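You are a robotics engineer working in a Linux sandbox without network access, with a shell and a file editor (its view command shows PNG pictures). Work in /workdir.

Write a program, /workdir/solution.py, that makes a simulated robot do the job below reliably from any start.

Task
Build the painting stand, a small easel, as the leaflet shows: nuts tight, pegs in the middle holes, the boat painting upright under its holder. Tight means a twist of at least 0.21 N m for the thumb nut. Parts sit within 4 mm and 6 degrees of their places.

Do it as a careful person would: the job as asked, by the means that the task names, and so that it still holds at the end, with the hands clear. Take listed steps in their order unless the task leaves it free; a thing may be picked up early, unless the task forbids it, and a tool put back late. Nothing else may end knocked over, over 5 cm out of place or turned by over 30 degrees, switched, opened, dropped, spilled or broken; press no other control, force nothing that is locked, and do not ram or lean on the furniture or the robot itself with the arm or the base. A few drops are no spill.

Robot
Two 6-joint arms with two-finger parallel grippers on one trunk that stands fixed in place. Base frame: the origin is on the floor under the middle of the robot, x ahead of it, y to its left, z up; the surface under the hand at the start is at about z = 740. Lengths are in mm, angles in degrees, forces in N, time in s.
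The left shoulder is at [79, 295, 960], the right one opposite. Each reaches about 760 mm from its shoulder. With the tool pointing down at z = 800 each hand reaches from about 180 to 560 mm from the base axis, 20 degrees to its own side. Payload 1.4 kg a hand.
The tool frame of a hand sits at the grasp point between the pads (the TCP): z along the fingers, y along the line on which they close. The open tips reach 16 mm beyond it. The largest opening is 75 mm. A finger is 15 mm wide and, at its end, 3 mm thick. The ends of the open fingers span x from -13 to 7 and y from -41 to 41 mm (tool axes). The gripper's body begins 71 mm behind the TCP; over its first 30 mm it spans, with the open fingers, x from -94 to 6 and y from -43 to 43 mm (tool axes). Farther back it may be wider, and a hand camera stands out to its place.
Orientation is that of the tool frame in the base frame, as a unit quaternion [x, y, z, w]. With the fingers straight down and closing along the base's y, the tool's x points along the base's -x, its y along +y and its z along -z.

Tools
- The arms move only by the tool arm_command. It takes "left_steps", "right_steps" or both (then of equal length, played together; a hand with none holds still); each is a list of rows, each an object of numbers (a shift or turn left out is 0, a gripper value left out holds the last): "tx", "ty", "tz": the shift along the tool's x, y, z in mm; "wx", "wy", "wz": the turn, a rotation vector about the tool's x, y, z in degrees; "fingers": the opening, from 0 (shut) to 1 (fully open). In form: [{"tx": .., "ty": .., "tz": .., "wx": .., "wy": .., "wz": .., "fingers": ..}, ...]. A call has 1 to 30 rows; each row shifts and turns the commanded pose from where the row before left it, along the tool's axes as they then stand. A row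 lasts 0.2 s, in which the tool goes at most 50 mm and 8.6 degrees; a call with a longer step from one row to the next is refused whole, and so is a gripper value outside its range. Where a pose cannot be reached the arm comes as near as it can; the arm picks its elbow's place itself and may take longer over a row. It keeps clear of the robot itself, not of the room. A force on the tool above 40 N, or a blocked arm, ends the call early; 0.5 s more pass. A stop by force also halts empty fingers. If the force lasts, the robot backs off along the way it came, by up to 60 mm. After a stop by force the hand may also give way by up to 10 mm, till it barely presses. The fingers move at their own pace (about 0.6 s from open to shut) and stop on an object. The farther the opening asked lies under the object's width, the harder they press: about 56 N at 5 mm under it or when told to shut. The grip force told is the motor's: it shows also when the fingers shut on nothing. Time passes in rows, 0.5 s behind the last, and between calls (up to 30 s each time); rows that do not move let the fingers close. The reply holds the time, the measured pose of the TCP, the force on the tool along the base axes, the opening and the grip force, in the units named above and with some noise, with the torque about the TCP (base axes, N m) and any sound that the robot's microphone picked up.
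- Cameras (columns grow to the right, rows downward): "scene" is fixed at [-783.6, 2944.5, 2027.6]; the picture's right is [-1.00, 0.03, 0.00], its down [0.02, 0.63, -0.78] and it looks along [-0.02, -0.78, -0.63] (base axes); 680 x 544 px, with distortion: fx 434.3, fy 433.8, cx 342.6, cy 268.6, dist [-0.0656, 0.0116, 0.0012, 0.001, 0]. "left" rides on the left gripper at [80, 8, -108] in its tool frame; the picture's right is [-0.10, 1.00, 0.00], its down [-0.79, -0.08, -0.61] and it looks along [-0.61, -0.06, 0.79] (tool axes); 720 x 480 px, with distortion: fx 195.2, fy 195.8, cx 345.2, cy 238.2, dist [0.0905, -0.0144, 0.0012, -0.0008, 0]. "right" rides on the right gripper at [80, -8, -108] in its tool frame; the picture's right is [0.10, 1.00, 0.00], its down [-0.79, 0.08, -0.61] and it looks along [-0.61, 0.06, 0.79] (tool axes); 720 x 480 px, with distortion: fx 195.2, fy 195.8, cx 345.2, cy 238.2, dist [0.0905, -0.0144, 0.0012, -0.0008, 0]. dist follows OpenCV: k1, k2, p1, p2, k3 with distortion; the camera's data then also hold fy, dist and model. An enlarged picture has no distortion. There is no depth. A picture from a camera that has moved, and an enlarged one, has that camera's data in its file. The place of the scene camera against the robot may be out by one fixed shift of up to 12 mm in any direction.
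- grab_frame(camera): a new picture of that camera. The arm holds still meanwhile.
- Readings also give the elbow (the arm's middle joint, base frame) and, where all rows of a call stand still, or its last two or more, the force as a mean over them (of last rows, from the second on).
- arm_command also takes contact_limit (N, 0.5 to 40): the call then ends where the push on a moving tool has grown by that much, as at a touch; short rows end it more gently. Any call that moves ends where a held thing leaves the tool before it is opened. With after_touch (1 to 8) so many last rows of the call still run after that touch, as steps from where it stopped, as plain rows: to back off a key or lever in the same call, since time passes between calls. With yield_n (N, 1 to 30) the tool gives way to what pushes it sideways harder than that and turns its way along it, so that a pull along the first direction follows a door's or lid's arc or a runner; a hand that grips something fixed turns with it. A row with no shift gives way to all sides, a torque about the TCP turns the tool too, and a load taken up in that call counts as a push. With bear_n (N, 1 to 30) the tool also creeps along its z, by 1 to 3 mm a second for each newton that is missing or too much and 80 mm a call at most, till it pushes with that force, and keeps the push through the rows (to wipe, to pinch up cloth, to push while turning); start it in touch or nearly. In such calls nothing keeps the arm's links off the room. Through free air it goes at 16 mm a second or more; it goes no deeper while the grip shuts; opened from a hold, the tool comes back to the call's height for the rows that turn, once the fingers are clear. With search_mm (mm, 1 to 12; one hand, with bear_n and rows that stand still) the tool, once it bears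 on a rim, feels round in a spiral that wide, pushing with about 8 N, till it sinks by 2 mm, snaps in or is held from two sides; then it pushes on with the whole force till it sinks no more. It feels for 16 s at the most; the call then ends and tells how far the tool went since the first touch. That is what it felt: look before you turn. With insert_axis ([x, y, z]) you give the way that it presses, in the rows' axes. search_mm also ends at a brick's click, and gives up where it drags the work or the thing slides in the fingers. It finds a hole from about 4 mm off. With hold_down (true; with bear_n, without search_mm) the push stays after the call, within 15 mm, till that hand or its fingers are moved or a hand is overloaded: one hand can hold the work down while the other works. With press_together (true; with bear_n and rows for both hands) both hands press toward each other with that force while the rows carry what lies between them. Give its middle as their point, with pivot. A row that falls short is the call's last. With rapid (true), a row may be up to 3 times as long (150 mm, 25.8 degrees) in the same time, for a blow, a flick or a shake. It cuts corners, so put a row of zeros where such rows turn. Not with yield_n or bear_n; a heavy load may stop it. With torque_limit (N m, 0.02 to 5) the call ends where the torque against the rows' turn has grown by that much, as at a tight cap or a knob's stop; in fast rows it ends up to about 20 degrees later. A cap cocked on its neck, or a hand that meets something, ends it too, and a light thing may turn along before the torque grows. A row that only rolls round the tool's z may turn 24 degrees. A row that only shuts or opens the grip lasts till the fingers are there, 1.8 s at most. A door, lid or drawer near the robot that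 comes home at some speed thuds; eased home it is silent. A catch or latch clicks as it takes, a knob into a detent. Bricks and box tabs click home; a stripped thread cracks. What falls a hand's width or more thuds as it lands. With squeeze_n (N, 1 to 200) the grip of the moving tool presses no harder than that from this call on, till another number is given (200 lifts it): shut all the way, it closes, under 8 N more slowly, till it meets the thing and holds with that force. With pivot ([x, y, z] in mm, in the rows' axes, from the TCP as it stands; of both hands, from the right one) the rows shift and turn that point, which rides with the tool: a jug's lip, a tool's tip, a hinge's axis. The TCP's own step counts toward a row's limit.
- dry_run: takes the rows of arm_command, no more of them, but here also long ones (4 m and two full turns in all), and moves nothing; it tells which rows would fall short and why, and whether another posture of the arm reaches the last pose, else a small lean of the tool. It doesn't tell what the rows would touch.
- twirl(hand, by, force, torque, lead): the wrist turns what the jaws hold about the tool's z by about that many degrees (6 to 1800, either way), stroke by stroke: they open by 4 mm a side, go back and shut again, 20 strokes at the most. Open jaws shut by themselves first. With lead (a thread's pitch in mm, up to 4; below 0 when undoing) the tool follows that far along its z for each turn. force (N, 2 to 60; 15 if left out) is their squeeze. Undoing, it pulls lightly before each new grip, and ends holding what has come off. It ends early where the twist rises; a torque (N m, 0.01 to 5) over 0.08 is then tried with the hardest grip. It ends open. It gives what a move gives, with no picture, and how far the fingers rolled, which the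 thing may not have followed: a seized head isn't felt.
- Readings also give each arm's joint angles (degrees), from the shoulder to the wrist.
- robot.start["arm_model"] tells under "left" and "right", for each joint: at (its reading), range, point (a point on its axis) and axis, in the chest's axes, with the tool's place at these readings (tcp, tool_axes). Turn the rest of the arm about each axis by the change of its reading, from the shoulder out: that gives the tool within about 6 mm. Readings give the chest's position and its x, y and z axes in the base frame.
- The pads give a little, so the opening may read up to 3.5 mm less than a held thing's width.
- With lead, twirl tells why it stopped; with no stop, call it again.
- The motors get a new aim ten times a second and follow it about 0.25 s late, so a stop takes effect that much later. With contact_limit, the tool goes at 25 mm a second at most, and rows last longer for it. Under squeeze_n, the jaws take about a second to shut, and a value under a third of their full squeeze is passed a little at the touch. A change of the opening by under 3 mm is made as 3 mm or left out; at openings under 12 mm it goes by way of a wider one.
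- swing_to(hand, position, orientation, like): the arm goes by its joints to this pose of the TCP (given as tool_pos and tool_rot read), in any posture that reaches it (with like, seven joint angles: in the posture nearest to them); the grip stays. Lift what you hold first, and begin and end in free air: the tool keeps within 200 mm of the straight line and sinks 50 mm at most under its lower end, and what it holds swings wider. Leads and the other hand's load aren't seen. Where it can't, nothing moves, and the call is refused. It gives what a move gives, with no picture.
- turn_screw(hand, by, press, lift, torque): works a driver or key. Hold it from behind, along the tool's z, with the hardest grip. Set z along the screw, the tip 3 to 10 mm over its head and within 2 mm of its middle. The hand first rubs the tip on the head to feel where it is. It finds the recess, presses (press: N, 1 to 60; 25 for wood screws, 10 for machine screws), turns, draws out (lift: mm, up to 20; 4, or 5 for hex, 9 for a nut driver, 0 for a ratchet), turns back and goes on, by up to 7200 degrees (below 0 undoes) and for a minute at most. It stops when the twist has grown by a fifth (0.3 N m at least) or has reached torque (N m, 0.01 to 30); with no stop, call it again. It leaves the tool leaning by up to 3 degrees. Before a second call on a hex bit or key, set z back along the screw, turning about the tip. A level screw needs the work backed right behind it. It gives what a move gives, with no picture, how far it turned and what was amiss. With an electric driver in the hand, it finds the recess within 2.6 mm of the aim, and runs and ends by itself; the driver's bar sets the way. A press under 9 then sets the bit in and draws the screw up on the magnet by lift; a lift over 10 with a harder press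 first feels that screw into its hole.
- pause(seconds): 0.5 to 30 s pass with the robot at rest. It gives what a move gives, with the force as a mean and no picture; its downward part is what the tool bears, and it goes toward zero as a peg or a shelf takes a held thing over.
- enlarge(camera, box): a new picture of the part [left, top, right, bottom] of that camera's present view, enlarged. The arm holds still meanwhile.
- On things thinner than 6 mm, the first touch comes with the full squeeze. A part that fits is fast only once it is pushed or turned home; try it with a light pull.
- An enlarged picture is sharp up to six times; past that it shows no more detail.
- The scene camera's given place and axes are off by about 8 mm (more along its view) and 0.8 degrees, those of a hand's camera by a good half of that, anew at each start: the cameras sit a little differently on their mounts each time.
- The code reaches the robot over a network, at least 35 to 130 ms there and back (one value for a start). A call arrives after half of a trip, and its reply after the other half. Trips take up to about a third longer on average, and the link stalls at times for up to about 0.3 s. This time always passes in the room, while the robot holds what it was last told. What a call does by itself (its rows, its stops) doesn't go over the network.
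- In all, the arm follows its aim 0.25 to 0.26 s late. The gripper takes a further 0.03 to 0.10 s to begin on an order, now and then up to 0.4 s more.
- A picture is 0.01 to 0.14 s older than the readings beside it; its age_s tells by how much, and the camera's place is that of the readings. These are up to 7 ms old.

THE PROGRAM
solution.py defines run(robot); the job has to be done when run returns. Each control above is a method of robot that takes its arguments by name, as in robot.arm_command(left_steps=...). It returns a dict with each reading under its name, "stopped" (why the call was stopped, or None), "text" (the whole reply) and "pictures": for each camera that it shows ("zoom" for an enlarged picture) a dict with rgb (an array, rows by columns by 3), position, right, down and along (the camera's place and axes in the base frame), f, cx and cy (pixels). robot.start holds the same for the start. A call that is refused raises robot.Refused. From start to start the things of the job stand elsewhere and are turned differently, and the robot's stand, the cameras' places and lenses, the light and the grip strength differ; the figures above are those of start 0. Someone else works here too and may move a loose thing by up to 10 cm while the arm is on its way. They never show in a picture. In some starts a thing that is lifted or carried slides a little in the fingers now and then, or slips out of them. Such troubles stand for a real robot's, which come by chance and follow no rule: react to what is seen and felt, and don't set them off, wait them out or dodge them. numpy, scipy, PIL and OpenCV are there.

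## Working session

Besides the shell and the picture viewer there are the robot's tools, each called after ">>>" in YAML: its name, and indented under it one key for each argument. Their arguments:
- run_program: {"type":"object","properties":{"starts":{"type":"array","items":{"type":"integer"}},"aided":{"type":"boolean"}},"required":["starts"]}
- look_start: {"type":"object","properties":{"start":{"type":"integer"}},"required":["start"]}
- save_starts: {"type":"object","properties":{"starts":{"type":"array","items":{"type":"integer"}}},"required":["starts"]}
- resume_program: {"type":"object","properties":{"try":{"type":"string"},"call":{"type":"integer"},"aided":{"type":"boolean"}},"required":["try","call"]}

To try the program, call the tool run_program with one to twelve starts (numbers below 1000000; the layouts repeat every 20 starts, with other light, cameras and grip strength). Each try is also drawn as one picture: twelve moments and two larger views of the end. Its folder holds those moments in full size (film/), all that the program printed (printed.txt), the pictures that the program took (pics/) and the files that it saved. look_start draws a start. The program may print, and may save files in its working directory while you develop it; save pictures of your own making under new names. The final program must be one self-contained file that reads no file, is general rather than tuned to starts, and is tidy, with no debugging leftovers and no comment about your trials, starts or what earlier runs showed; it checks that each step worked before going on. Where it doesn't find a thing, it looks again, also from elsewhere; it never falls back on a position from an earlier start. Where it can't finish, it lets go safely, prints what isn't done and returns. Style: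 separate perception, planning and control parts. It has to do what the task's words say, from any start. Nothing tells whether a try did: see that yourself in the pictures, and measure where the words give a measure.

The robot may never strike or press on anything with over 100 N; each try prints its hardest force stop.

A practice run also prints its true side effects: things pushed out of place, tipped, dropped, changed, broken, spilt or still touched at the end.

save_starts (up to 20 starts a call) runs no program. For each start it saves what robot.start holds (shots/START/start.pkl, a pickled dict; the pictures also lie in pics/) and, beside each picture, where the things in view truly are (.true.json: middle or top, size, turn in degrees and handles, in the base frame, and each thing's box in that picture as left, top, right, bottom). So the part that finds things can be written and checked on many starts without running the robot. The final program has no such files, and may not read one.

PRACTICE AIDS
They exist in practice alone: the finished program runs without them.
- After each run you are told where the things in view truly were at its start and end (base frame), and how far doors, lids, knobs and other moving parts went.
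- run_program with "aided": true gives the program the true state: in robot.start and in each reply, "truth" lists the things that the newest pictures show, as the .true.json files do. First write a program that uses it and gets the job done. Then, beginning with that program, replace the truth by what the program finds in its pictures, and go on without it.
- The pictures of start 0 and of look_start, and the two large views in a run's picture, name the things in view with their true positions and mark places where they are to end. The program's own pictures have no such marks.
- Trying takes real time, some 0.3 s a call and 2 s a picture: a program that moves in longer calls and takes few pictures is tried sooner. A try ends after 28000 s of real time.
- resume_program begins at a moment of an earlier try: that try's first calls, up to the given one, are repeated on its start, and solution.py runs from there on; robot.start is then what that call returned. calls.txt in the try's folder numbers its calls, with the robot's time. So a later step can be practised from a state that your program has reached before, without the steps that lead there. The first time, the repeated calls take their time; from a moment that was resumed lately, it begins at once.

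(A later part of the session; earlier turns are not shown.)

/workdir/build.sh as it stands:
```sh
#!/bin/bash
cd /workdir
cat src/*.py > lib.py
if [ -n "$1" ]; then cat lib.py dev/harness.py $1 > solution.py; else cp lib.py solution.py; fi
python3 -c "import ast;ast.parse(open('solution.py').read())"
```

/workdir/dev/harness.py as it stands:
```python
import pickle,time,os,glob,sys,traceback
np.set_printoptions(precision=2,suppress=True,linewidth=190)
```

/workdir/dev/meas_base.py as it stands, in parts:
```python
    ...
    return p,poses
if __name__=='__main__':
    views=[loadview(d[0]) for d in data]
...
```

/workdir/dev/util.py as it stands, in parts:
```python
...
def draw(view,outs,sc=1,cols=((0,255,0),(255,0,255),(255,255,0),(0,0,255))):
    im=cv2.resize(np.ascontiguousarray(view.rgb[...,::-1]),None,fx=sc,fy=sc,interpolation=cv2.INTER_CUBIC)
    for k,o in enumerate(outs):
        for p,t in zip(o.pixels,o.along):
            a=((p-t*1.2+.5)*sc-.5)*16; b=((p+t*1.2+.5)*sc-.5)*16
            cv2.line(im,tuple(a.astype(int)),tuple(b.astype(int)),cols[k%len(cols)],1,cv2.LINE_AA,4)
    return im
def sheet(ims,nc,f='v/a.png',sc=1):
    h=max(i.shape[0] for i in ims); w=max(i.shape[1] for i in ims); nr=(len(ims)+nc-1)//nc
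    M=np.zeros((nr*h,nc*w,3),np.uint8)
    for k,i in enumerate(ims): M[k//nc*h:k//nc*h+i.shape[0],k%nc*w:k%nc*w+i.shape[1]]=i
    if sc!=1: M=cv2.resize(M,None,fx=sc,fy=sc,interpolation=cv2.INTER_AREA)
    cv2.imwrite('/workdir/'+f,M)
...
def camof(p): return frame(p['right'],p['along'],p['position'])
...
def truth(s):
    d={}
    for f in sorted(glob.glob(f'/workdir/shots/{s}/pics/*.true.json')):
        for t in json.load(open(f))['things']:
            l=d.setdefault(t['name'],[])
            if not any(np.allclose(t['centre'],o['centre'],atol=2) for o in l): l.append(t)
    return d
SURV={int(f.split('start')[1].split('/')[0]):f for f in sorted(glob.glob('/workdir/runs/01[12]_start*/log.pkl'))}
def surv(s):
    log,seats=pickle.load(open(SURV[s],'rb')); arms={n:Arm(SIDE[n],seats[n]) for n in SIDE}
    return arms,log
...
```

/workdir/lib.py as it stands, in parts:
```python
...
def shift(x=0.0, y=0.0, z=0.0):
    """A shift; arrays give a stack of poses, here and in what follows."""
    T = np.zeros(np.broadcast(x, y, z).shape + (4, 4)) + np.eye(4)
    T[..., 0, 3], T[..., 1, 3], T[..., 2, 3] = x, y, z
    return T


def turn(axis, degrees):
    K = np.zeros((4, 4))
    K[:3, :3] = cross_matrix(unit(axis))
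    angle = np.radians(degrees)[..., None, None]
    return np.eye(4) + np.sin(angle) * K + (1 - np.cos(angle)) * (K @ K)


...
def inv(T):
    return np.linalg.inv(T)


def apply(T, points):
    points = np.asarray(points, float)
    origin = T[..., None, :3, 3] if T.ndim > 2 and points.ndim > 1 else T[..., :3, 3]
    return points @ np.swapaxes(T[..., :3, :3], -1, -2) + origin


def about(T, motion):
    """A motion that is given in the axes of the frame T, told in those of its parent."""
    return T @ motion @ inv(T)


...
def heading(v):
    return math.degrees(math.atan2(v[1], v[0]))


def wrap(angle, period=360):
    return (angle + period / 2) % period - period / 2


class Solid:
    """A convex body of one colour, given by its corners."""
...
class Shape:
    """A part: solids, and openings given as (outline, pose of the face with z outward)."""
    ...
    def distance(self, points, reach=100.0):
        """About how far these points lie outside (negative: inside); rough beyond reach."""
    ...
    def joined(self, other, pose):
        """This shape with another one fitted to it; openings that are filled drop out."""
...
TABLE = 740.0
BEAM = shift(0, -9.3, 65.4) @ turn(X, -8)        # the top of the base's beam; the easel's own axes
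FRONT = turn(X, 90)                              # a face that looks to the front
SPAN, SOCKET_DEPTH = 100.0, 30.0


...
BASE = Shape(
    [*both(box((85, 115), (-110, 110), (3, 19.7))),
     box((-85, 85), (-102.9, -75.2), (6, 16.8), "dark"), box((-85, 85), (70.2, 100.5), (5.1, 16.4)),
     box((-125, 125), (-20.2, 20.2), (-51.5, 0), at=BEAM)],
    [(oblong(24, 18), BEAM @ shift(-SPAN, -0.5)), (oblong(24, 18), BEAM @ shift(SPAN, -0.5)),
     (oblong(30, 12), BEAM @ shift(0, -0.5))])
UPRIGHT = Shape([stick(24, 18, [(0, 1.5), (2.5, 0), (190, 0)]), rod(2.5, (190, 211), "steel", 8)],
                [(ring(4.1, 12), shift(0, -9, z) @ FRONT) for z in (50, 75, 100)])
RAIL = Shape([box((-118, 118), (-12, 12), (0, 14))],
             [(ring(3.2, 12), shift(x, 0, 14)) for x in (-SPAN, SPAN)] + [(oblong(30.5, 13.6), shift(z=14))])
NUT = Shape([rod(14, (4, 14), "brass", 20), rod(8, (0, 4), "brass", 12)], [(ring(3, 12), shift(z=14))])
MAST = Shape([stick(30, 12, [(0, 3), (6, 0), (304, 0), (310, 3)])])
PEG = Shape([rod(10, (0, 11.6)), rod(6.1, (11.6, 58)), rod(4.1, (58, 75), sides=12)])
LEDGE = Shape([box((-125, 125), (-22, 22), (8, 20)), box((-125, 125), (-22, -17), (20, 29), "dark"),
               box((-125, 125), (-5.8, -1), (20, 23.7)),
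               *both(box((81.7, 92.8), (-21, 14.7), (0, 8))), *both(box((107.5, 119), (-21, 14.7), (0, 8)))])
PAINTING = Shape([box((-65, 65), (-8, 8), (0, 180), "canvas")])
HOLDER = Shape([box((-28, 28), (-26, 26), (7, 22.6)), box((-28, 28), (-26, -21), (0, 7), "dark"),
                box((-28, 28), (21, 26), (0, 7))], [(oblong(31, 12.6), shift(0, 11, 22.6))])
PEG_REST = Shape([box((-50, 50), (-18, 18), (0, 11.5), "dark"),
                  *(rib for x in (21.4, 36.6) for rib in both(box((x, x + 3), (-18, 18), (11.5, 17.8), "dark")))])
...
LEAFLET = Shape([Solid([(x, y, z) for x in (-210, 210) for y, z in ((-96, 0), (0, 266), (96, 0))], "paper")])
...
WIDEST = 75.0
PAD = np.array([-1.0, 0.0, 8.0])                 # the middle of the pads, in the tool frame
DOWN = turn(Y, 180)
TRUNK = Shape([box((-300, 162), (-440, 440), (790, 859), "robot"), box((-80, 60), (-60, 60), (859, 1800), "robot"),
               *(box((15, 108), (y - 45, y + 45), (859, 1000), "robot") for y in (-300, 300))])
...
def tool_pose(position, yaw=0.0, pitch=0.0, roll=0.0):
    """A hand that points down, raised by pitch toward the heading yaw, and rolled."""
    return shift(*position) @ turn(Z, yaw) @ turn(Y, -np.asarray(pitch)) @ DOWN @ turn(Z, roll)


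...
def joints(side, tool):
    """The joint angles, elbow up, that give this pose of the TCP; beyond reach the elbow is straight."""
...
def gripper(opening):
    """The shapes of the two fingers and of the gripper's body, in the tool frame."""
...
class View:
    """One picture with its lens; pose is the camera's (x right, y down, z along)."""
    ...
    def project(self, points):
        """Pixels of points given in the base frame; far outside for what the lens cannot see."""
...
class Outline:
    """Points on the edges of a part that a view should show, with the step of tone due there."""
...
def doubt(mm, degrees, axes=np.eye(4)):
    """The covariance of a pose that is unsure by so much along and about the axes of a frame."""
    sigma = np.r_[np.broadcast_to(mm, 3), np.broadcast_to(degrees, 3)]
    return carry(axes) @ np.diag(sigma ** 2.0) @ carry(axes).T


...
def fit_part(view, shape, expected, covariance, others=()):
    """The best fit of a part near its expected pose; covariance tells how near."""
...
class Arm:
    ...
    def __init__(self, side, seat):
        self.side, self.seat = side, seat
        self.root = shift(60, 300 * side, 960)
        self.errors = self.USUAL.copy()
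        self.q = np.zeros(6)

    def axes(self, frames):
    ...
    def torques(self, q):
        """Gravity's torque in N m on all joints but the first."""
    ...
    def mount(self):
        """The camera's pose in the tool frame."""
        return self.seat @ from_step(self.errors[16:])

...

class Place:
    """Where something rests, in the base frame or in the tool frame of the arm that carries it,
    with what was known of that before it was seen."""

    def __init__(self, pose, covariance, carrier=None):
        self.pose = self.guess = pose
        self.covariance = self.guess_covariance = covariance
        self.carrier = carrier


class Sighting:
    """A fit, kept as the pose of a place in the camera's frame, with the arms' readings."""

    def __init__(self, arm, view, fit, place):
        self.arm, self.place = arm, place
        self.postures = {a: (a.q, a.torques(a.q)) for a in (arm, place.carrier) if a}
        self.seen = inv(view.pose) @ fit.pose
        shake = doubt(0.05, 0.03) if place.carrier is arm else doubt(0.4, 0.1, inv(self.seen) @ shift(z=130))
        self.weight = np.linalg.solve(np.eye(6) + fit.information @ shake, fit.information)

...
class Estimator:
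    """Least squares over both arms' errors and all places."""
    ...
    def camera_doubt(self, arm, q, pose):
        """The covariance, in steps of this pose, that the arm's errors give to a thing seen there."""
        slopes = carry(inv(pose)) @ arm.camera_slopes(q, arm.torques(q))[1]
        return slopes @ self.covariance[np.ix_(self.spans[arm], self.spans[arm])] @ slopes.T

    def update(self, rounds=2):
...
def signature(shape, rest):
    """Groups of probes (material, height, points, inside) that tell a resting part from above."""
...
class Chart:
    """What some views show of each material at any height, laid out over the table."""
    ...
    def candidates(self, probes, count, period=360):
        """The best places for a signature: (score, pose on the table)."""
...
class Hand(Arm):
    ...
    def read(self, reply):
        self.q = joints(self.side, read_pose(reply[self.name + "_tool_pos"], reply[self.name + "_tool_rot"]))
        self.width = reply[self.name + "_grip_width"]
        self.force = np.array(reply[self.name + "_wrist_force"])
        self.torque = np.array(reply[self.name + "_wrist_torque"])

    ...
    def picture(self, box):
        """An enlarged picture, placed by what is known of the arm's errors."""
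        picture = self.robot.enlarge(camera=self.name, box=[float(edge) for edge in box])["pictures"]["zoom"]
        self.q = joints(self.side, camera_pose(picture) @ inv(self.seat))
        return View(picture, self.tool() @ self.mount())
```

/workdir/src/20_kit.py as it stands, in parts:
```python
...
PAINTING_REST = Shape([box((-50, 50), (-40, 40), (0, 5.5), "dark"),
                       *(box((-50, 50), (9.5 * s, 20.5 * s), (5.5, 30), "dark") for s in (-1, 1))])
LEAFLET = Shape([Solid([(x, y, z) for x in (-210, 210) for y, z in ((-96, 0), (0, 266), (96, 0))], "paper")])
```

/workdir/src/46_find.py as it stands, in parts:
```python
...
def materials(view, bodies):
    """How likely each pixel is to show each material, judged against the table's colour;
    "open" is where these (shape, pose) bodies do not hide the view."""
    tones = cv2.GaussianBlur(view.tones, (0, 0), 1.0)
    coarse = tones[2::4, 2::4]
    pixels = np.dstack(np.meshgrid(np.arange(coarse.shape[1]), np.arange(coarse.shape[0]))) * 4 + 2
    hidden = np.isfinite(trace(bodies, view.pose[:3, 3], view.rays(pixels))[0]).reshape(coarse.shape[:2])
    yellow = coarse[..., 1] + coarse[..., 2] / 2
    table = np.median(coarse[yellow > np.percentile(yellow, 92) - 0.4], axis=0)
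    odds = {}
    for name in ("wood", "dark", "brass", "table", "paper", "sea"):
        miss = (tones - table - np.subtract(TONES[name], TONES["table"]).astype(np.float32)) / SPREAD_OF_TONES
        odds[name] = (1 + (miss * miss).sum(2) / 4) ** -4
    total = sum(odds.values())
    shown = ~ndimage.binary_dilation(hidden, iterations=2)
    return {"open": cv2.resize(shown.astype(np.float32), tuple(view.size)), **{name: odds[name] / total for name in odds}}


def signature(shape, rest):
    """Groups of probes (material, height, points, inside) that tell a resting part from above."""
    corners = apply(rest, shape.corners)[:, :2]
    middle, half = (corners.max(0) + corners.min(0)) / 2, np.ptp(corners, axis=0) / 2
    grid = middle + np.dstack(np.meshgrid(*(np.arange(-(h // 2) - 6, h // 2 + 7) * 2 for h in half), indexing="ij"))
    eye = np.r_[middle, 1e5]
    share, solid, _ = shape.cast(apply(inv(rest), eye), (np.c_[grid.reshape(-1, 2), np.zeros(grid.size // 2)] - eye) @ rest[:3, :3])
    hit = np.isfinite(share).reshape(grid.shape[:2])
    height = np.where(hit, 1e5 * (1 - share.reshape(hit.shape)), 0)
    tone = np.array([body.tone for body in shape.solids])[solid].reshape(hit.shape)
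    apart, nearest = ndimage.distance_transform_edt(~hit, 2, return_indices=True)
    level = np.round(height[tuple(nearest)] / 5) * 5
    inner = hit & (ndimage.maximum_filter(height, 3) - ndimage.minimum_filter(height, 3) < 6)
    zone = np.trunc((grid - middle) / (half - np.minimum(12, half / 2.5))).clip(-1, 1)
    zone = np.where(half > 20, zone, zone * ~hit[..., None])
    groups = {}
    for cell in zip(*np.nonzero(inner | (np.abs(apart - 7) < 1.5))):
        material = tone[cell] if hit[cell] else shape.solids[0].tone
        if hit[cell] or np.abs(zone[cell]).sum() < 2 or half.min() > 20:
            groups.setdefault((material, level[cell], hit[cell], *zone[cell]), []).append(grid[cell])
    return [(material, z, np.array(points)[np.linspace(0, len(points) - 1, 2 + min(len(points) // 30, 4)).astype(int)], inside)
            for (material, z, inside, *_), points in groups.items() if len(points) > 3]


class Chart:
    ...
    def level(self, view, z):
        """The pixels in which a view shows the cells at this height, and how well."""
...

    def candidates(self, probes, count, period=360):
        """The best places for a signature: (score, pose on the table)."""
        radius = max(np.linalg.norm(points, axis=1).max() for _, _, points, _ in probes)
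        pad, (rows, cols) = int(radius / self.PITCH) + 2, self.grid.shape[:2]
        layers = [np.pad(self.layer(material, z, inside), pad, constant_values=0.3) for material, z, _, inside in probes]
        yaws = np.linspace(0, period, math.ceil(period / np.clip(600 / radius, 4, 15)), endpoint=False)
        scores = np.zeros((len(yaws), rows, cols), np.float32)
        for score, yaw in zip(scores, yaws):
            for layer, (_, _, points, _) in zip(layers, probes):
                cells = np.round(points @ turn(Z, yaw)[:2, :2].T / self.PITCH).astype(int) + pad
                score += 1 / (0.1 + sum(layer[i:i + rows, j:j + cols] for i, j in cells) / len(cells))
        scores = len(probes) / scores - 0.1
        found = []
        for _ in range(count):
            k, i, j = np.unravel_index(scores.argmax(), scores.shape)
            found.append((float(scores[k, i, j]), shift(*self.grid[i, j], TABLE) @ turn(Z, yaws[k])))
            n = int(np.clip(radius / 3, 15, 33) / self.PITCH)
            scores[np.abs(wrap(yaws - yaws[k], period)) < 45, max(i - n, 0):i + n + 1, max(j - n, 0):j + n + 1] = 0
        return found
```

View /workdir/v/a.png

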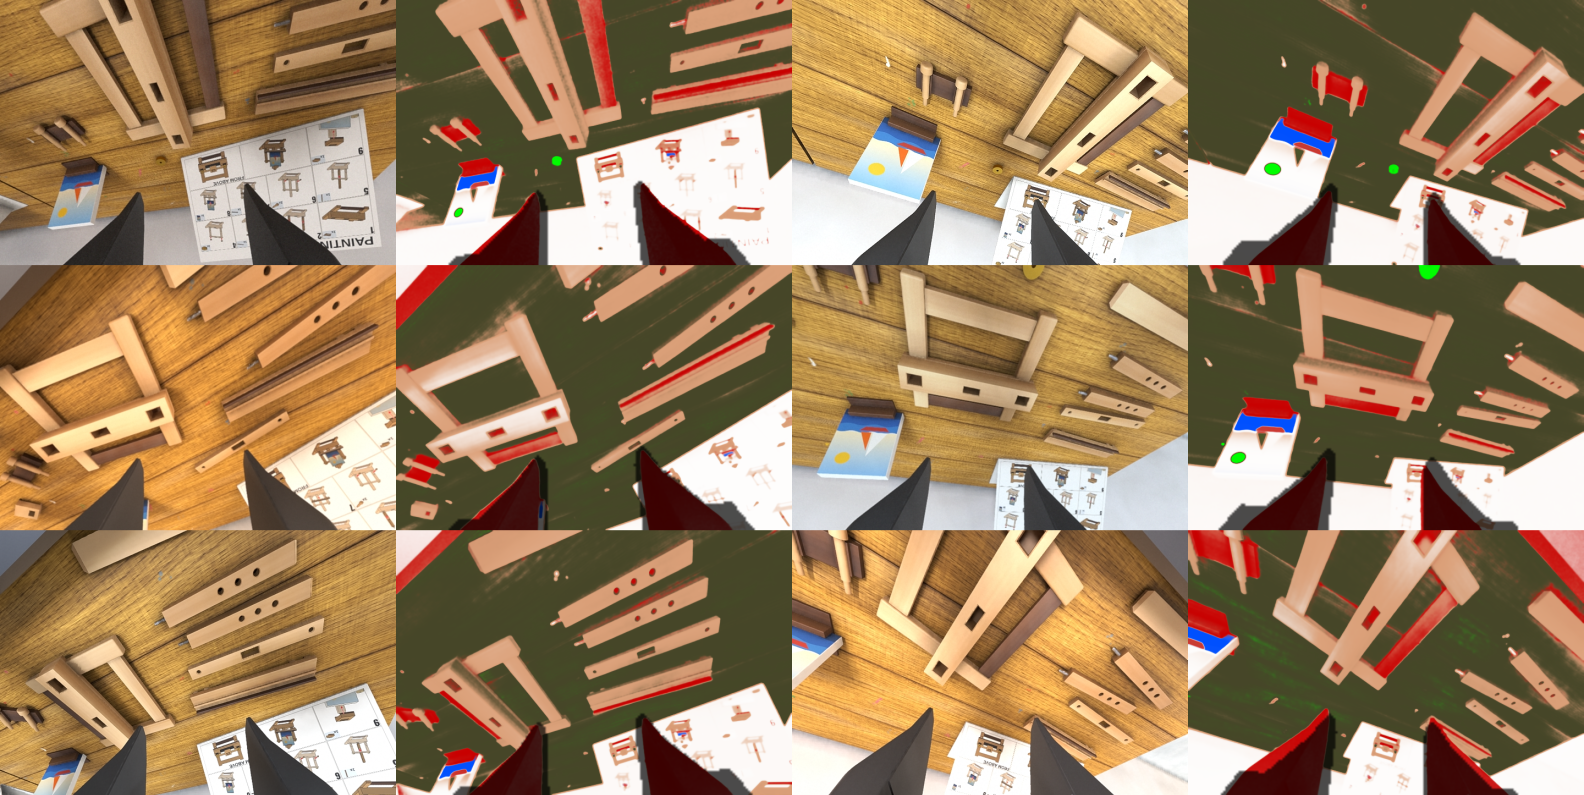

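```bash
cd /workdir && cat >> src/20_kit.py <<'E'

LYING = turn(X, -90)                             # the length along y, the front up
ROUND = [turn(Z, angle) for angle in range(0, 360, 30)]


class Kind:
    """A sort of part: its shape, the turns in which it can rest on the table, and the poses
    that bring it onto itself."""

    def __init__(self, name, shape, turns=(np.eye(4),), alike=(np.eye(4),), count=1):
        self.name, self.shape, self.alike, self.count = name, shape, list(alike), count
        self.rests = []
        for turned in turns:
            corners = apply(turned, shape.corners)
            self.rests.append(shift(*-(corners.min(0) + np.ptp(corners, axis=0) * (0.5, 0.5, 0))) @ turned)


def lying(*rolls):
    return [LYING @ turn(Z, roll) for roll in rolls]


KINDS = {kind.name: kind for kind in (
    Kind("base", BASE),
    Kind("leaflet", LEAFLET, alike=ROUND[::6]),
    Kind("painting", PAINTING),
    Kind("mast", MAST, lying(0, 90), [a @ b for a in ROUND[::6] for b in (np.eye(4), shift(z=310) @ DOWN)]),
    Kind("ledge", LEDGE, [turn(X, angle) for angle in (0, 90, -90, 170)]),
    Kind("rail", RAIL, [turn(X, 0), turn(X, 90)], ROUND[::6]),
    Kind("upright", UPRIGHT, lying(0, 180, 90, -90), count=2),
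    Kind("holder", HOLDER, [turn(X, 0), DOWN, turn(X, 90), turn(X, -90), turn(Y, 90), turn(Y, -90)]),
    Kind("peg rest", PEG_REST, alike=ROUND[::6]),
    Kind("peg", PEG, [turn(X, -95.3)], ROUND, count=2),
    Kind("nut", NUT, [turn(X, 0), DOWN], ROUND, count=2))}
E
python3 - <<'E'
s=open('/workdir/src/20_kit.py').read()
s=s.replace('''FRONT = turn(X, 90)                              # a face that looks to the front
''','''FRONT = turn(X, 90)                              # a face that looks to the front
DOWN = turn(Y, 180)
''')
open('/workdir/src/20_kit.py','w').write(s)
s=open('/workdir/src/30_arm.py').read()
s=s.replace('DOWN = turn(Y, 180)\n','')
open('/workdir/src/30_arm.py','w').write(s)
s=open('/workdir/src/44_estimate.py').read()
s=s.replace('''    def __init__(self, arm, view, fit, place):
        self.arm, self.place = arm, place
        self.postures = {a: (a.q, a.torques(a.q)) for a in (arm, place.carrier) if a}
        self.seen = inv(view.pose) @ fit.pose
        shake = doubt(0.05, 0.03) if place.carrier is arm else''','''    def __init__(self, shot, fit, place):
        self.arm, self.place = shot.arm, place
        self.postures = {arm: (q, arm.torques(q)) for arm, q in shot.postures.items()}
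        self.seen = inv(shot.pose) @ fit.pose
        shake = doubt(0.05, 0.03) if place.carrier is self.arm else''')
s=s.replace('''        self.q = np.zeros(6)
''','''        self.q, self.width = np.zeros(6), WIDEST
''')
s=s.replace('''class Place:''','''class Shot(View):
    """A view from a hand's camera, with how both arms stood."""

    def __init__(self, picture, arm, arms):
        super().__init__(picture, None)
        self.arm = arm
        self.postures, self.widths = {a: a.q for a in arms}, {a: round(a.width) for a in arms}
        self.refresh()

    def refresh(self):
        """Place the camera and the grippers by what is now known of the arms' errors."""
        self.tools = {arm: arm.tool(q) for arm, q in self.postures.items()}
        self.pose = self.tools[self.arm] @ self.arm.mount()
        self.grippers = [(shape, tool) for arm, tool in self.tools.items() for shape in gripper(self.widths[arm])]

    @functools.cached_property
    def materials(self):
        return materials(self, self.grippers)


class Place:''')
open('/workdir/src/44_estimate.py','w').write(s)
s=open('/workdir/src/70_hand.py').read()
s=s.replace("return View(picture, self.tool() @ self.mount())","return Shot(picture, self, (self, self.other))")
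open('/workdir/src/70_hand.py','w').write(s)
E
cat > src/50_scene.py <<'E'


# =============================================================================
# Perception: the things on the table and in the hands
# =============================================================================

def row_of(xs, y):
    return np.c_[xs, np.full(len(xs), y)]


PAINTING_SIGNS = [("dark", 30, row_of((-40, -15, 15, 40), -15), True), ("dark", 5, row_of((-40, 0, 40), -34), True),
                  ("dark", 5, row_of((-40, 0, 40), -47), False), ("paper", 160, row_of((-50, -20, 10), -8), True),
                  *(("sea", 42, row_of((46 * s, 52 * s, 58 * s), -8), True) for s in (-1, 1)),
                  *(("sea", 42, row_of((72 * s, 76 * s), -8), False) for s in (-1, 1))]
LEAFLET_SIGNS = [*(("paper", z, row_of(np.arange(160, 205, 11) * s, z * 0.36 - 96), True) for s in (-1, 1) for z in (12, 60)),
                 *(("paper", 0, row_of(np.arange(20, 205, 36) * s, -106), False) for s in (-1, 1)),
                 *(("paper", 12, row_of((220 * s, 226 * s), -94), False) for s in (-1, 1))]


@functools.lru_cache(maxsize=None)
def signs(kind, rest):
    special = {"painting": PAINTING_SIGNS, "leaflet": LEAFLET_SIGNS}
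    return special.get(kind.name) or signature(kind.shape, kind.rests[rest])


def on_table(pose, mm, degrees):
    """The covariance of a part that is known to rest on the table, though not quite where."""
    return doubt((mm, mm, 0.3), (0.15, 0.15, degrees), inv(pose) @ shift(*pose[:2, 3], TABLE))


class Thing:
    def __init__(self, kind, pose, covariance):
        self.kind, self.shape = kind, kind.shape
        self.place = Place(pose, covariance)

    def pose_at(self, tools):
        return tools[self.place.carrier] @ self.place.pose if self.place.carrier else self.place.pose

    @property
    def pose(self):
        carrier = self.place.carrier
        return self.pose_at({carrier: carrier.tool()} if carrier else {})

    @property
    def middle(self):
        return apply(self.pose, self.shape.middle)

    def loosen(self, covariance):
        """It may have shifted by so much since it was last seen."""
        self.place = Place(self.place.pose, self.place.covariance + covariance, self.place.carrier)


class Scene:
    def __init__(self, arms):
        self.estimator = Estimator(arms)
        self.things = []

    def named(self, name):
        return [thing for thing in self.things if thing.kind.name == name]

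    def see_fingers(self, shot):
        """Learn from a picture of its own fingers how a camera sits."""
        arm, tool = shot.arm, shot.tools[shot.arm]
        fit = fit_part(shot, gripper(shot.widths[arm])[0], tool, doubt(4, 0.8))
        if fit.found > 0.4:
            self.estimator.sightings.append(Sighting(shot, fit, Place(np.eye(4), doubt(0.15, 0.2), arm)))
            self.estimator.update()

    def fit(self, shot, thing):
        shot.refresh()
        pose, carrier = thing.pose_at(shot.tools), thing.place.carrier
        covariance = thing.place.covariance + doubt(0.5, 0.3, shift(*thing.shape.middle))
        for arm in {shot.arm, carrier} - {None} if carrier is not shot.arm else ():
            covariance = covariance + self.estimator.camera_doubt(arm, shot.postures[arm], pose)
        others = [(other.shape, other.pose_at(shot.tools)) for other in self.things if other is not thing]
        return fit_part(shot, thing.shape, pose, covariance, shot.grippers + others)

    def sight(self, shot, thing, least=0.5):
        """Correct a thing's place by a picture. Returns whether that shows it about where it was due."""
        fit = self.fit(shot, thing)
        if fit.found < least or fit.count < 12:
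            return False
        self.estimator.sightings.append(Sighting(shot, fit, thing.place))
        self.estimator.update()
        return True

    def best_shots(self, shots, thing):
        """Those of the shots that show most of a thing, the largest picture of it first."""
        worth = {}
        for shot in shots:
            points = apply(thing.pose, thing.shape.skin)
            pixels = shot.project(points)
            shown = cv2.remap(shot.materials["open"], pixels[None].astype(np.float32), None, cv2.INTER_LINEAR).mean()
            if shown > 0.5:
                worth[shot] = shown ** 2 * shot.f[0] / np.linalg.norm(points.mean(0) - shot.pose[:3, 3])
        return sorted(worth, key=worth.get, reverse=True)

    def crowds(self, thing):
        """Whether a thing would lie inside one that is known."""
        inner = apply(thing.pose, (thing.shape.skin + thing.shape.middle) / 2)
        return any((other.shape.distance(apply(inv(other.pose), inner), 5) < 1).mean() > 0.15 for other in self.things)

    def find(self, chart, kind, rests=(0,), mm=3.0, tries=4):
        """The likeliest thing of this kind in the chart that is not yet known, or None."""
        guesses = [(score, pose @ kind.rests[rest]) for rest in rests
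                   for score, pose in chart.candidates(signs(kind, rest), tries + 4)]
        guesses.sort(key=lambda guess: -guess[0])
        lift = shift(z=6 if kind.name == "painting" else 0)
        things = [(score, Thing(kind, lift @ pose, on_table(lift @ pose, mm, 4))) for score, pose in guesses if score > 0.3]
        things = [(score, thing) for score, thing in things if not self.crowds(thing)][:tries]
        best, most = None, 0.5
        for score, thing in things:
            if score > 0.7 * things[0][0]:
                fits = [self.fit(shot, thing) for shot in self.best_shots(chart.views, thing)[:2]]
                found = np.mean([fit.found for fit in fits] or 0)
                print(kind.name, round(score,2), [round(f.found,2) for f in fits], thing.middle.round(), round(heading(thing.pose[:3,0]))) if DEBUG else 0
                if found > 0.4 and (found + score) / 2 > most:
                    best, most = thing, (found + score) / 2
        return best

    def adopt(self, thing, shots):
        self.things.append(thing)
        for shot in self.best_shots(shots, thing):
            self.sight(shot, thing)
DEBUG=True
E
./build.sh; cat > dev/d2.py <<'E'
from util import *
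import lib
NAMES={'base':'easel base','upright':'easel upright','mast':'easel mast','rail':'cross rail','ledge':'canvas ledge','holder':'canvas holder','painting':'boat painting','nut':'thumb nut','peg':'ledge peg','peg rest':'peg rest','leaflet':'leaflet'}
def shots(s):
    arms,log=surv(s); out=[]
    for l in log:
        for a in arms.values(): a.q=joints(a.side,tool_pose((270,a.side*400,1000),a.side*15,0))
        a=arms[l[0]]; a.q=joints(a.side,camof(l[3])@inv(a.seat)); out.append(Shot(l[3],a,list(arms.values())))
    return arms,out
def go(s,dbg=False):
    lib.DEBUG=dbg
    t0=time.time(); arms,S=shots(s); sc=Scene(list(arms.values()))
    for f in S[:2]: sc.see_fingers(f)
    S=S[2:]
    for x in S: x.refresh()
    base=KINDS['base']
    ch=sorted((Chart([x],(200,-300),(700,300)) for x in S),key=lambda c:-c.candidates(signs(base,0),1)[0][0])
    for c in ch:
        t=sc.find(c,base,mm=8)
        if t: break
    t.loosen(on_table(t.pose,25,4)); sc.things.append(t)
    sc.sight(c.views[0],t)
    for x in sorted(sc.best_shots(S,t),key=lambda x:x.arm is not c.views[0].arm):
        if x is not c.views[0]:
            ok=sc.sight(x,t)
            if dbg: print('base',x.arm.side,ok)
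    for k in list(KINDS.values())[1:]:
        for x in S: x.refresh()
        c=Chart(S)
        for n in range(k.count):
            t=sc.find(c,k)
            if t: sc.adopt(t,S)
    tr=truth(s%20); o=''
    for k in KINDS.values():
        for T in tr[NAMES[k.name]]:
            ts=sc.named(k.name)
            if not ts: o+=f' {k.name} MISSING;'; continue
            t=min(ts,key=lambda t:np.linalg.norm(t.middle-T['centre']))
            y=wrap(heading(t.pose[:3,0])-T['yaw']-(180 if k.name in('upright','peg') else 0),30 if k.name=='nut' else 180 if len(k.alike)>1 else 360)
            o+=f" {k.name[:4]} {np.linalg.norm((t.middle-T['centre'])[:2]):.0f}/{y:.0f}"
    print(s,round(time.time()-t0),o)
    return sc,S
if __name__=='__main__':
    if len(sys.argv)>1:
        sc,S=go(int(sys.argv[1]),True)
        for x in S: x.refresh()
        sheet([draw(x,[Outline(x,t.shape,t.pose,x.grippers) for t in sc.things]) for x in S],3,sc=.75)
    else:
        for s in SURV: go(s)
E
python3 dev/d2.py 22
```

```text
base 0.8 [0.8] [437.  51. 773.] 176
base 0.59 [0.09] [494. 102. 773.] -108
base 1 True
base 1 True
base -1 True
base -1 True
base -1 True
leaflet 0.93 [0.51, 0.66] [759. 234. 873.] -84
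leaflet 0.91 [] [579. 708. 873.] 0
leaflet 0.89 [] [537. 708. 873.] 0
leaflet 0.89 [] [615. 708. 873.] 0
painting 0.97 [0.58, 0.58] [ 654. -270.  836.] -94
painting 0.82 [0.54, 0.38] [ 630. -264.  836.] 94
mast 0.95 [0.73, 0.64] [303. 363. 746.] -176
mast 0.95 [0.73, 0.64] [303. 363. 746.] 4
mast 0.79 [0.13, 0.14] [603. 351. 746.] 40
mast 0.78 [0.13, 0.16] [603. 351. 746.] -140
ledge 0.68 [0.52, 0.52] [561. 333. 754.] -93
ledge 0.57 [0.33, 0.3] [555. 240. 754.] -93
ledge 0.57 [0.11, 0.12] [642. 186. 754.] -49
ledge 0.56 [0.1, 0.09] [627. 348. 754.] -58
rail 0.87 [0.71, 0.73] [504. 354. 747.] 90
rail 0.87 [0.71, 0.73] [498. 357. 747.] -90
rail 0.82 [0.05, 0.06] [399. 267. 747.] -161
rail 0.81 [0.17, 0.06] [381. 336. 747.] 43Traceback (most recent call last):
  File "/workdir/dev/d2.py", line 45, in <module>
    sc,S=go(int(sys.argv[1]),True)
         ~~^^^^^^^^^^^^^^^^^^^^^^^
  File "/workdir/dev/d2.py", line 31, in go
    t=sc.find(c,k)
  File "/workdir/lib.py", line 939, in find
    for score, pose in chart.candidates(signs(kind, rest), tries + 4)]
                       ~~~~~~~~~~~~~~~~^^^^^^^^^^^^^^^^^^^^^^^^^^^^^^
  File "/workdir/lib.py", line 819, in candidates
    layers = [np.pad(self.layer(material, z, inside), pad, constant_values=0.3) for material, z, _, inside in probes]
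                     ~~~~~~~~~~^^^^^^^^^^^^^^^^^^^^^
  File "/workdir/lib.py", line 807, in layer
    seen = cv2.remap(view.materials[material], pixels, None, cv2.INTER_LINEAR)
                     ~~~~~~~~~~~~~~^^^^^^^^^^
KeyError: np.str_('steel')
```

```bash
cd /workdir && python3 - <<'E'
s=open('/workdir/src/46_find.py').read()
s=s.replace('''    inner = hit & (ndimage''','''    inner = hit & (tone != "steel") & (ndimage''')
s=s.replace('''        for score, yaw in zip(scores, yaws):
            for layer, (_, _, points, _) in zip(layers, probes):
                cells = np.round(points @ turn(Z, yaw)[:2, :2].T / self.PITCH).astype(int) + pad
                score += 1 / (0.1 + sum(layer[i:i + rows, j:j + cols] for i, j in cells) / len(cells))
        scores = len(probes) / scores - 0.1
''','''        for score, yaw in zip(scores, yaws):
            lacks = {True: [], False: []}
            for layer, (_, _, points, inside) in zip(layers, probes):
                cells = np.round(points @ turn(Z, yaw)[:2, :2].T / self.PITCH).astype(int) + pad
                lacks[inside].append(1 / (0.1 + sum(layer[i:i + rows, j:j + cols] for i, j in cells) / len(cells)))
            score[:] = math.prod(len(lack) / sum(lack) - 0.1 for lack in lacks.values())
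''')
s=s.replace("groups.setdefault((material, level[cell], hit[cell],","groups.setdefault((material, level[cell], bool(hit[cell]),")
open('/workdir/src/46_find.py','w').write(s)
E
./build.sh; python3 dev/d2.py 22 | tail -32
```

```text
leaflet 0.79 [] [615. 708. 873.] 0
painting 0.95 [0.58, 0.58] [ 654. -270.  836.] -94
painting 0.72 [0.54, 0.38] [ 630. -264.  836.] 94
mast 0.9 [0.73, 0.64] [303. 363. 746.] -176
mast 0.9 [0.73, 0.64] [303. 363. 746.] 4
ledge 0.5 [0.52, 0.52] [561. 333. 754.] -93
ledge 0.37 [0.1, 0.09] [627. 348. 754.] -58
ledge 0.35 [0.08, 0.09] [597. 312. 754.] -31
rail 0.75 [0.71, 0.73] [498. 357. 747.] -90
rail 0.74 [0.71, 0.73] [504. 354. 747.] 90
rail 0.68 [0.05, 0.06] [399. 267. 747.] -161
rail 0.64 [0.13, 0.09] [402. 351. 747.] -161
upright 0.9 [0.75, 0.68] [453. 336. 749.] 180
upright 0.89 [0.67, 0.56] [396. 333. 749.] 180
upright 0.86 [0.36, 0.36] [393. 354. 749.] 0
upright 0.84 [0.47, 0.44] [447. 360. 749.] 0
upright 0.89 [0.67, 0.56] [396. 333. 749.] 180
upright 0.86 [0.36, 0.36] [393. 354. 749.] 0
holder 0.8 [0.53, 0.64] [ 330. -225.  751.] 62
holder 0.77 [0.75, 0.79] [ 330. -225.  751.] -124
holder 0.73 [0.4, 0.45] [ 330. -225.  751.] -25
holder 0.73 [0.4, 0.5] [ 330. -222.  751.] 149
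peg rest 0.66 [0.47, 0.28] [ 522. -222.  749.] 90
peg rest 0.66 [0.47, 0.28] [ 522. -222.  749.] -90
peg 0.61 [0.44, 0.44] [ 522. -252.  748.] -93
peg 0.59 [0.51, 0.49] [ 519. -189.  748.] -93
peg 0.61 [0.44, 0.44] [ 522. -252.  748.] -93
nut 0.95 [0.58, 0.65] [ 384. -345.  747.] 0
nut 0.95 [0.58, 0.65] [ 384. -345.  747.] 180
nut 0.94 [0.73, 0.6] [ 387. -345.  747.] 135
nut 0.94 [0.73, 0.6] [ 387. -345.  747.] -45
22 16  base 7/-1 leaf 12/-0 pain 11/-1 mast 5/-1 ledg 8/-0 rail 8/-0 upri 6/-0 upri 7/-0 hold 8/-0 peg rest MISSING; peg 8/-1 peg 15/-6 nut 429/-14 nut 9/-1
```

View /workdir/v/a.png

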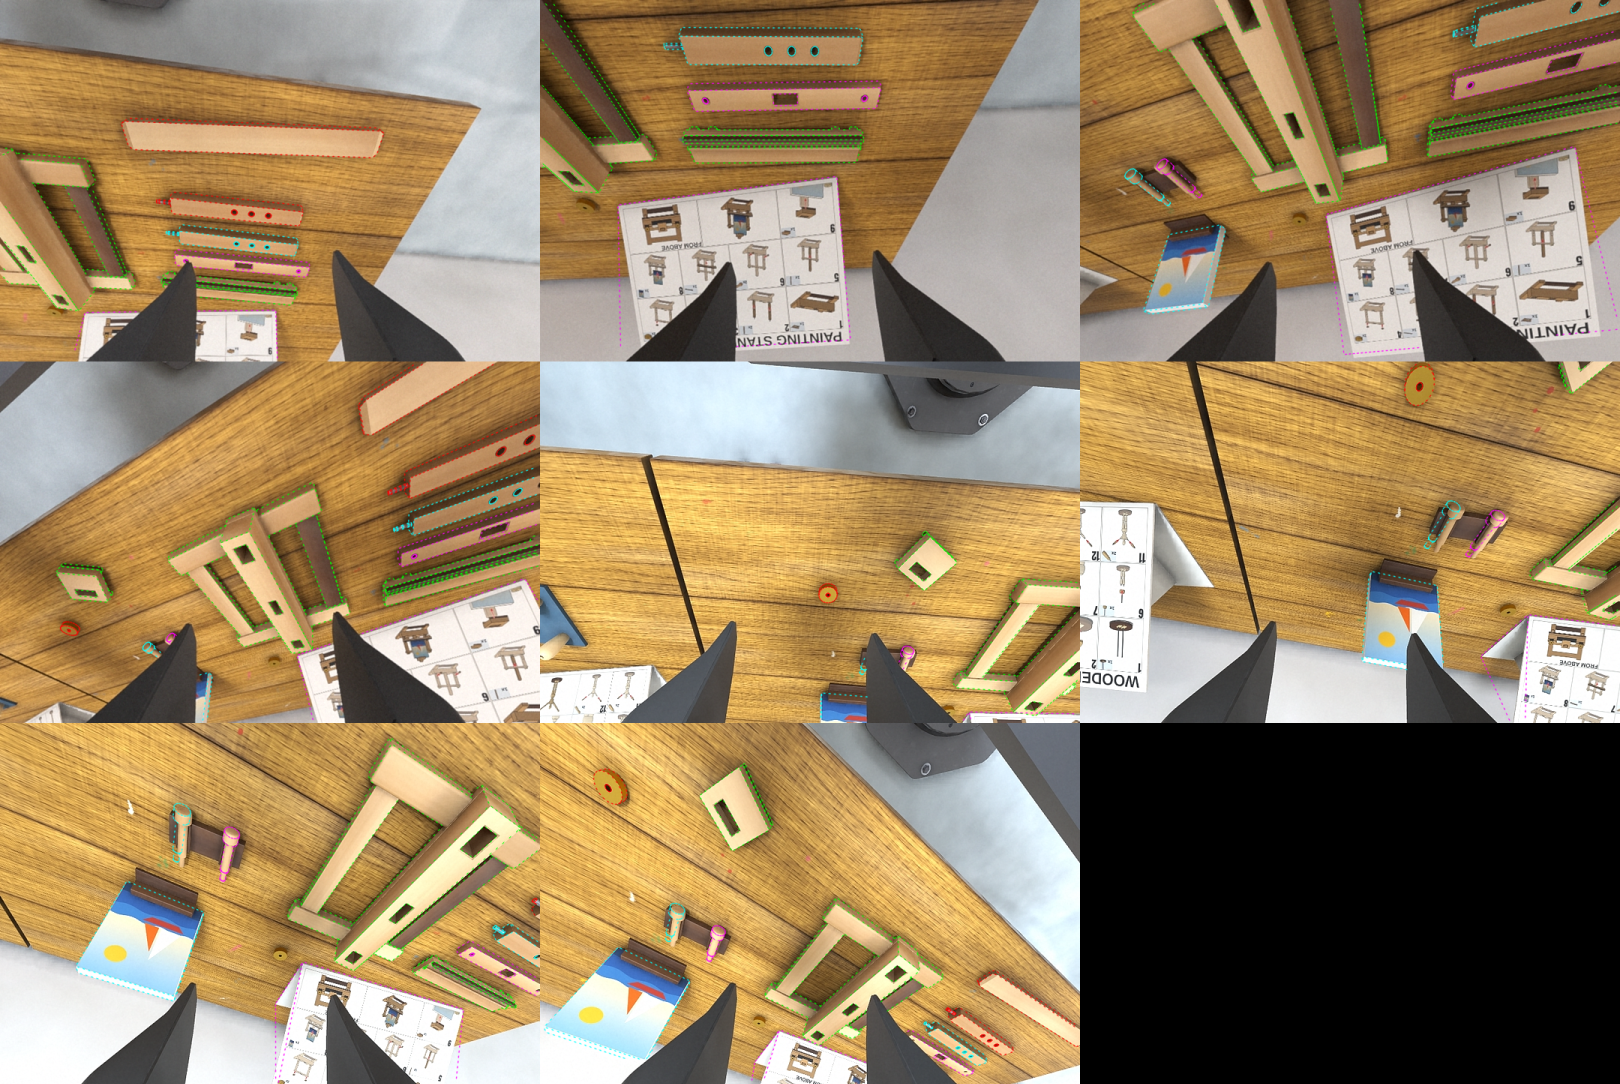

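```bash
cd /workdir && python3 - <<'E'
s=open('/workdir/src/20_kit.py').read()
s=s[:s.index('LEAFLET = ')]+'''LEAFLET = Shape([Solid([(x, y, z) for x in (-210, 210) for y, z in ((-96, 0), (38, 265), (96, 0))], "paper")])

LYING = turn(X, -90)                             # the length along y, the front up
ROUND = [turn(Z, angle) for angle in range(0, 360, 30)]
RACKED = [shift(x, -32.3, 18) @ LYING for x in (-30.5, 30.5)]


class Kind:
    """A sort of part: its shape, the turns in which it can rest on the table, the poses that bring
    it onto itself, and the height of the rest on which it comes, if any."""

    def __init__(self, name, shape, turns=(np.eye(4),), alike=(np.eye(4),), raised=0.0):
        self.name, self.shape, self.alike, self.raised = name, shape, list(alike), raised
        self.rests = []
        for turned in turns:
            corners = apply(turned, shape.corners)
            self.rests.append(shift(*-(corners.min(0) + np.ptp(corners, axis=0) * (0.5, 0.5, 0))) @ turned)
        self.rests[0] = shift(z=raised) @ self.rests[0]

    def period(self, rest):
        """After what turn on the table it looks the same again."""
        turns = [about(rest, same) for same in self.alike]
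        return min(round(heading(T[:3, 0])) % 360 or 360 for T in turns if T[2, 2] > 0.99)


def lying(*rolls):
    return [LYING @ turn(Z, roll) for roll in rolls]


KINDS = {kind.name: kind for kind in (
    Kind("base", BASE),
    Kind("leaflet", LEAFLET),
    Kind("painting", PAINTING, raised=6),
    Kind("painting rest", PAINTING_REST, alike=ROUND[::6]),
    Kind("mast", MAST, lying(0, 90), [a @ b for a in ROUND[::6] for b in (np.eye(4), shift(z=310) @ DOWN)]),
    Kind("ledge", LEDGE, [turn(X, angle) for angle in (0, 90, -90, 170)]),
    Kind("rail", RAIL, [turn(X, 0), turn(X, 90)], ROUND[::6]),
    Kind("upright", UPRIGHT, lying(0, 180, 90, -90)),
    Kind("holder", HOLDER, [turn(X, 0), DOWN, turn(X, 90), turn(X, -90), turn(Y, 90), turn(Y, -90)]),
    Kind("peg rack", PEG_REST.joined(PEG, RACKED[0]).joined(PEG, RACKED[1])),
    Kind("peg rest", PEG_REST, alike=ROUND[::6]),
    Kind("peg", PEG, [LYING, turn(X, -95.3)], ROUND, raised=8),
    Kind("nut", NUT, [turn(X, 0), DOWN], ROUND))}
'''
open('/workdir/src/20_kit.py','w').write(s)
s=open('/workdir/src/46_find.py').read()
s=s.replace('''    def candidates(self, probes, count, period=360):
        """The best places for a signature: (score, pose on the table)."""''','''    def candidates(self, probes, period=360, count=25):
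        """The best places for a signature, best first: (score, pose on the table)."""''')
s=s.replace("material = tone[cell] if hit[cell] else shape.solids[0].tone","material = tone[cell] if hit[cell] else tone[nearest[0][cell], nearest[1][cell]].replace(\"steel\", \"wood\")")
open('/workdir/src/46_find.py','w').write(s)
s=open('/workdir/src/50_scene.py').read()
s=s.replace("chart.candidates(signs(kind, rest), tries + 4)]","chart.candidates(signs(kind, rest), kind.period(kind.rests[rest]))]")
s=s.replace('''        lift = shift(z=6 if kind.name == "painting" else 0)
        things = [(score, Thing(kind, lift @ pose, on_table(lift @ pose, mm, 4))) for score, pose in guesses if score > 0.3]
''','''        things = [(score, Thing(kind, pose, on_table(pose, mm, 4))) for score, pose in guesses if score > 0.2]
''')
s=s.replace("best, most = None, 0.5","best, most = None, 0.45").replace("if found > 0.4 and (found + score) / 2 > most:\n                    best, most = thing, (found + score) / 2","if found > 0.35 and (2 * found + score) / 3 > most:\n                    best, most = thing, (2 * found + score) / 3").replace("if score > 0.7 * things[0][0]","if score > 0.55 * things[0][0]")
open('/workdir/src/50_scene.py','w').write(s)
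s=open('/workdir/dev/d2.py').read()
s=s.replace("signs(base,0),1)","signs(base,0),count=1)")
s=s.replace("for k in list(KINDS.values())[1:]:","for k in [KINDS[n] for n in ('leaflet','painting','mast','upright','upright','rail','ledge','peg rack','holder','nut','nut')]:").replace("range(k.count)","range(1)")
s=s.replace("'peg rest':'peg rest'","'peg rack':'peg rest'").replace("for k in KINDS.values():\n        for T","for k in [KINDS[n] for n in NAMES if n!='peg']:\n        for T")
s=s.replace("""o+=f" {k.name[:4]} {np.linalg.norm((t.middle-T['centre'])[:2]):.0f}/{y:.0f}\"""","""o+=f" {k.name[:4]} {np.linalg.norm((t.middle-T['centre']-g)[:2]):.0f}/{y:.0f}\"""").replace("o=''","o=''; g=sc.things[0].middle-tr['easel base'][0]['centre']")
open('/workdir/dev/d2.py','w').write(s)
E
./build.sh; OMP_NUM_THREADS=1 python3 dev/d2.py
```

```text
Traceback (most recent call last):
  File "/workdir/dev/d2.py", line 49, in <module>
    for s in SURV: go(s)
                   ~~^^^
  File "/workdir/dev/d2.py", line 35, in go
    for T in tr[NAMES[k.name]]:
             ~~^^^^^^^^^^^^^^^
KeyError: 'leaflet'
```

```bash
cd /workdir && sed -i "s/for T in tr\[NAMES\[k.name\]\]/for T in tr.get(NAMES[k.name],[])/" dev/d2.py; OMP_NUM_THREADS=1 python3 dev/d2.py
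```

```text
20 16  base 0/0 upri 1/0 upri 0/-0 mast 1/0 rail 1/-0 ledg 1/-0 hold 1/0 pain 3/-0 nut 1/-6 nut 3/1 peg  4/-0
21 15  base 0/-0 upri 2/-0 upri 1/-0 mast 2/-0 rail 2/0 ledg 2/-0 hold 4/1 pain 2/0 nut 1/3 nut 1/-9 peg  4/-0 leaf 4/-0
22 17  base 0/-0 upri 2/-0 upri 3/0 mast 3/-1 rail 2/-0 ledge MISSING; hold 3/-0 pain 5/-1 nut 4/1 nut 4/14 peg  2/0 leaf 5/-0
24 15  base 0/0 upri 1/-0 upri 1/-0 mast 1/-1 rail 1/-0 ledg 2/-1 hold 4/-1 pain 3/0 nut 0/11 nut 3/5 peg  4/0 leaf 3/-1
25 16  base 0/-1 upri 2/-0 upri 1/-1 mast 4/-1 rail 2/-1 ledg 318/-4 hold 4/-0 pain 5/-1 nut 4/14 peg  2/-0
27 14  base 0/2 upri 9/2 upri 11/1 mast 11/1 rail 8/2 ledg 9/1 hold 9/1 pain 6/2 nut 5/-4 nut 8/-13 peg  10/1
28 14  base 0/-1 upri 3/-0 upri 2/-1 mast MISSING; rail 2/-0 ledg 3/-1 hold 5/-1 pain 5/-0 nut 3/-1 nut 3/2 peg  2/-1 leaflet MISSING;
29 15  base 0/0 upri 3/-0 upri 3/0 mast 2/0 rail 3/-0 ledg 2/1 hold 2/1 pain 2/0 nut 1/-7 nut 1/-2 peg  5/-0
30 15  base 0/0 upri 1/0 upri 1/-0 mast 1/-0 rail 1/-0 ledg 1/-0 hold 1/-1 pain 3/0 nut 1/-11 nut 1/-9 peg  4/-0
33 14  base 0/0 upri 1/-1 upri 1/0 mast 1/0 rail 1/-0 ledg 2/0 hold 3/-0 pain 3/-0 nut 1/5 nut 4/9 peg  3/-0
34 14  base 0/-0 upri 1/0 upri 1/-0 mast 1/-0 rail 1/-0 ledg 2/0 hold 0/-0 pain 3/1 nut 1/6 nut 1/-10 peg  4/1
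35 15  base 0/0 upri 0/-0 upri 1/0 mast 1/0 rail 1/0 ledg 1/-0 hold 2/-0 pain 3/-0 nut 1/11 nut 2/-8 peg  4/-1
37 14  base 0/-1 upri 1/0 upri 1/-0 mast 2/0 rail 2/-1 ledg 2/-1 holder MISSING; pain 4/-0 nut 2/10 nut 7/5 peg  2/-0 leaf 3/-0
```

```bash
cd /workdir && python3 - <<'E'
s=open('/workdir/src/46_find.py').read()
s=s.replace('''    return {"open": cv2.resize(shown.astype(np.float32), tuple(view.size)), **{name: odds[name] / total for name in odds}}''','''    odds["timber"] = odds["wood"] + odds["dark"]
    return {"open": cv2.resize(shown.astype(np.float32), tuple(view.size)), **{name: odds[name] / total for name in odds}}''')
s=s.replace('''    tone = np.array([body.tone for body in shape.solids])[solid].reshape(hit.shape)
''','''    tone = np.array([body.tone for body in shape.solids], object)[solid].reshape(hit.shape)
    pale = "timber" if (tone[hit] == "dark").any() else "brass" if (tone[hit] == "brass").any() else "wood"
''')
s=s.replace('''tone[cell] if hit[cell] else tone[nearest[0][cell], nearest[1][cell]].replace("steel", "wood")''','''"dark" if hit[cell] and tone[cell] == "dark" else pale''')
open('/workdir/src/46_find.py','w').write(s)
E
./build.sh; export OMP_NUM_THREADS=1; (python3 dev/d2.py 22 | grep ^ledge; python3 dev/d2.py 25 | grep ^ledge;  python3 dev/d2.py 37 | grep ^hold; python3 dev/d2.py 28 | grep -e ^mast -e ^leaf)
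```

```text
ledge 0.81 [0.53, 0.53] [564. 333. 754.] -93
ledge 0.77 [0.51, 0.5] [504. 408. 754.] -89
ledge 0.44 [0.04, 0.06] [510. -69. 754.] 4
leaflet 0.87 [] [414. 663. 872.] 0
leaflet 0.86 [] [450. 663. 872.] 0
leaflet 0.84 [] [525. 663. 872.] 0
leaflet 0.84 [] [486. 663. 872.] 0
mast 0.6 [0.12, 0.13] [288. 189. 746.] 4
mast 0.57 [0.09, 0.11] [357. 285. 746.] 96
mast 0.56 [0.1, 0.17] [375. 177. 746.] 96
mast 0.55 [0.14, 0.14] [321. 267. 746.] 140
```

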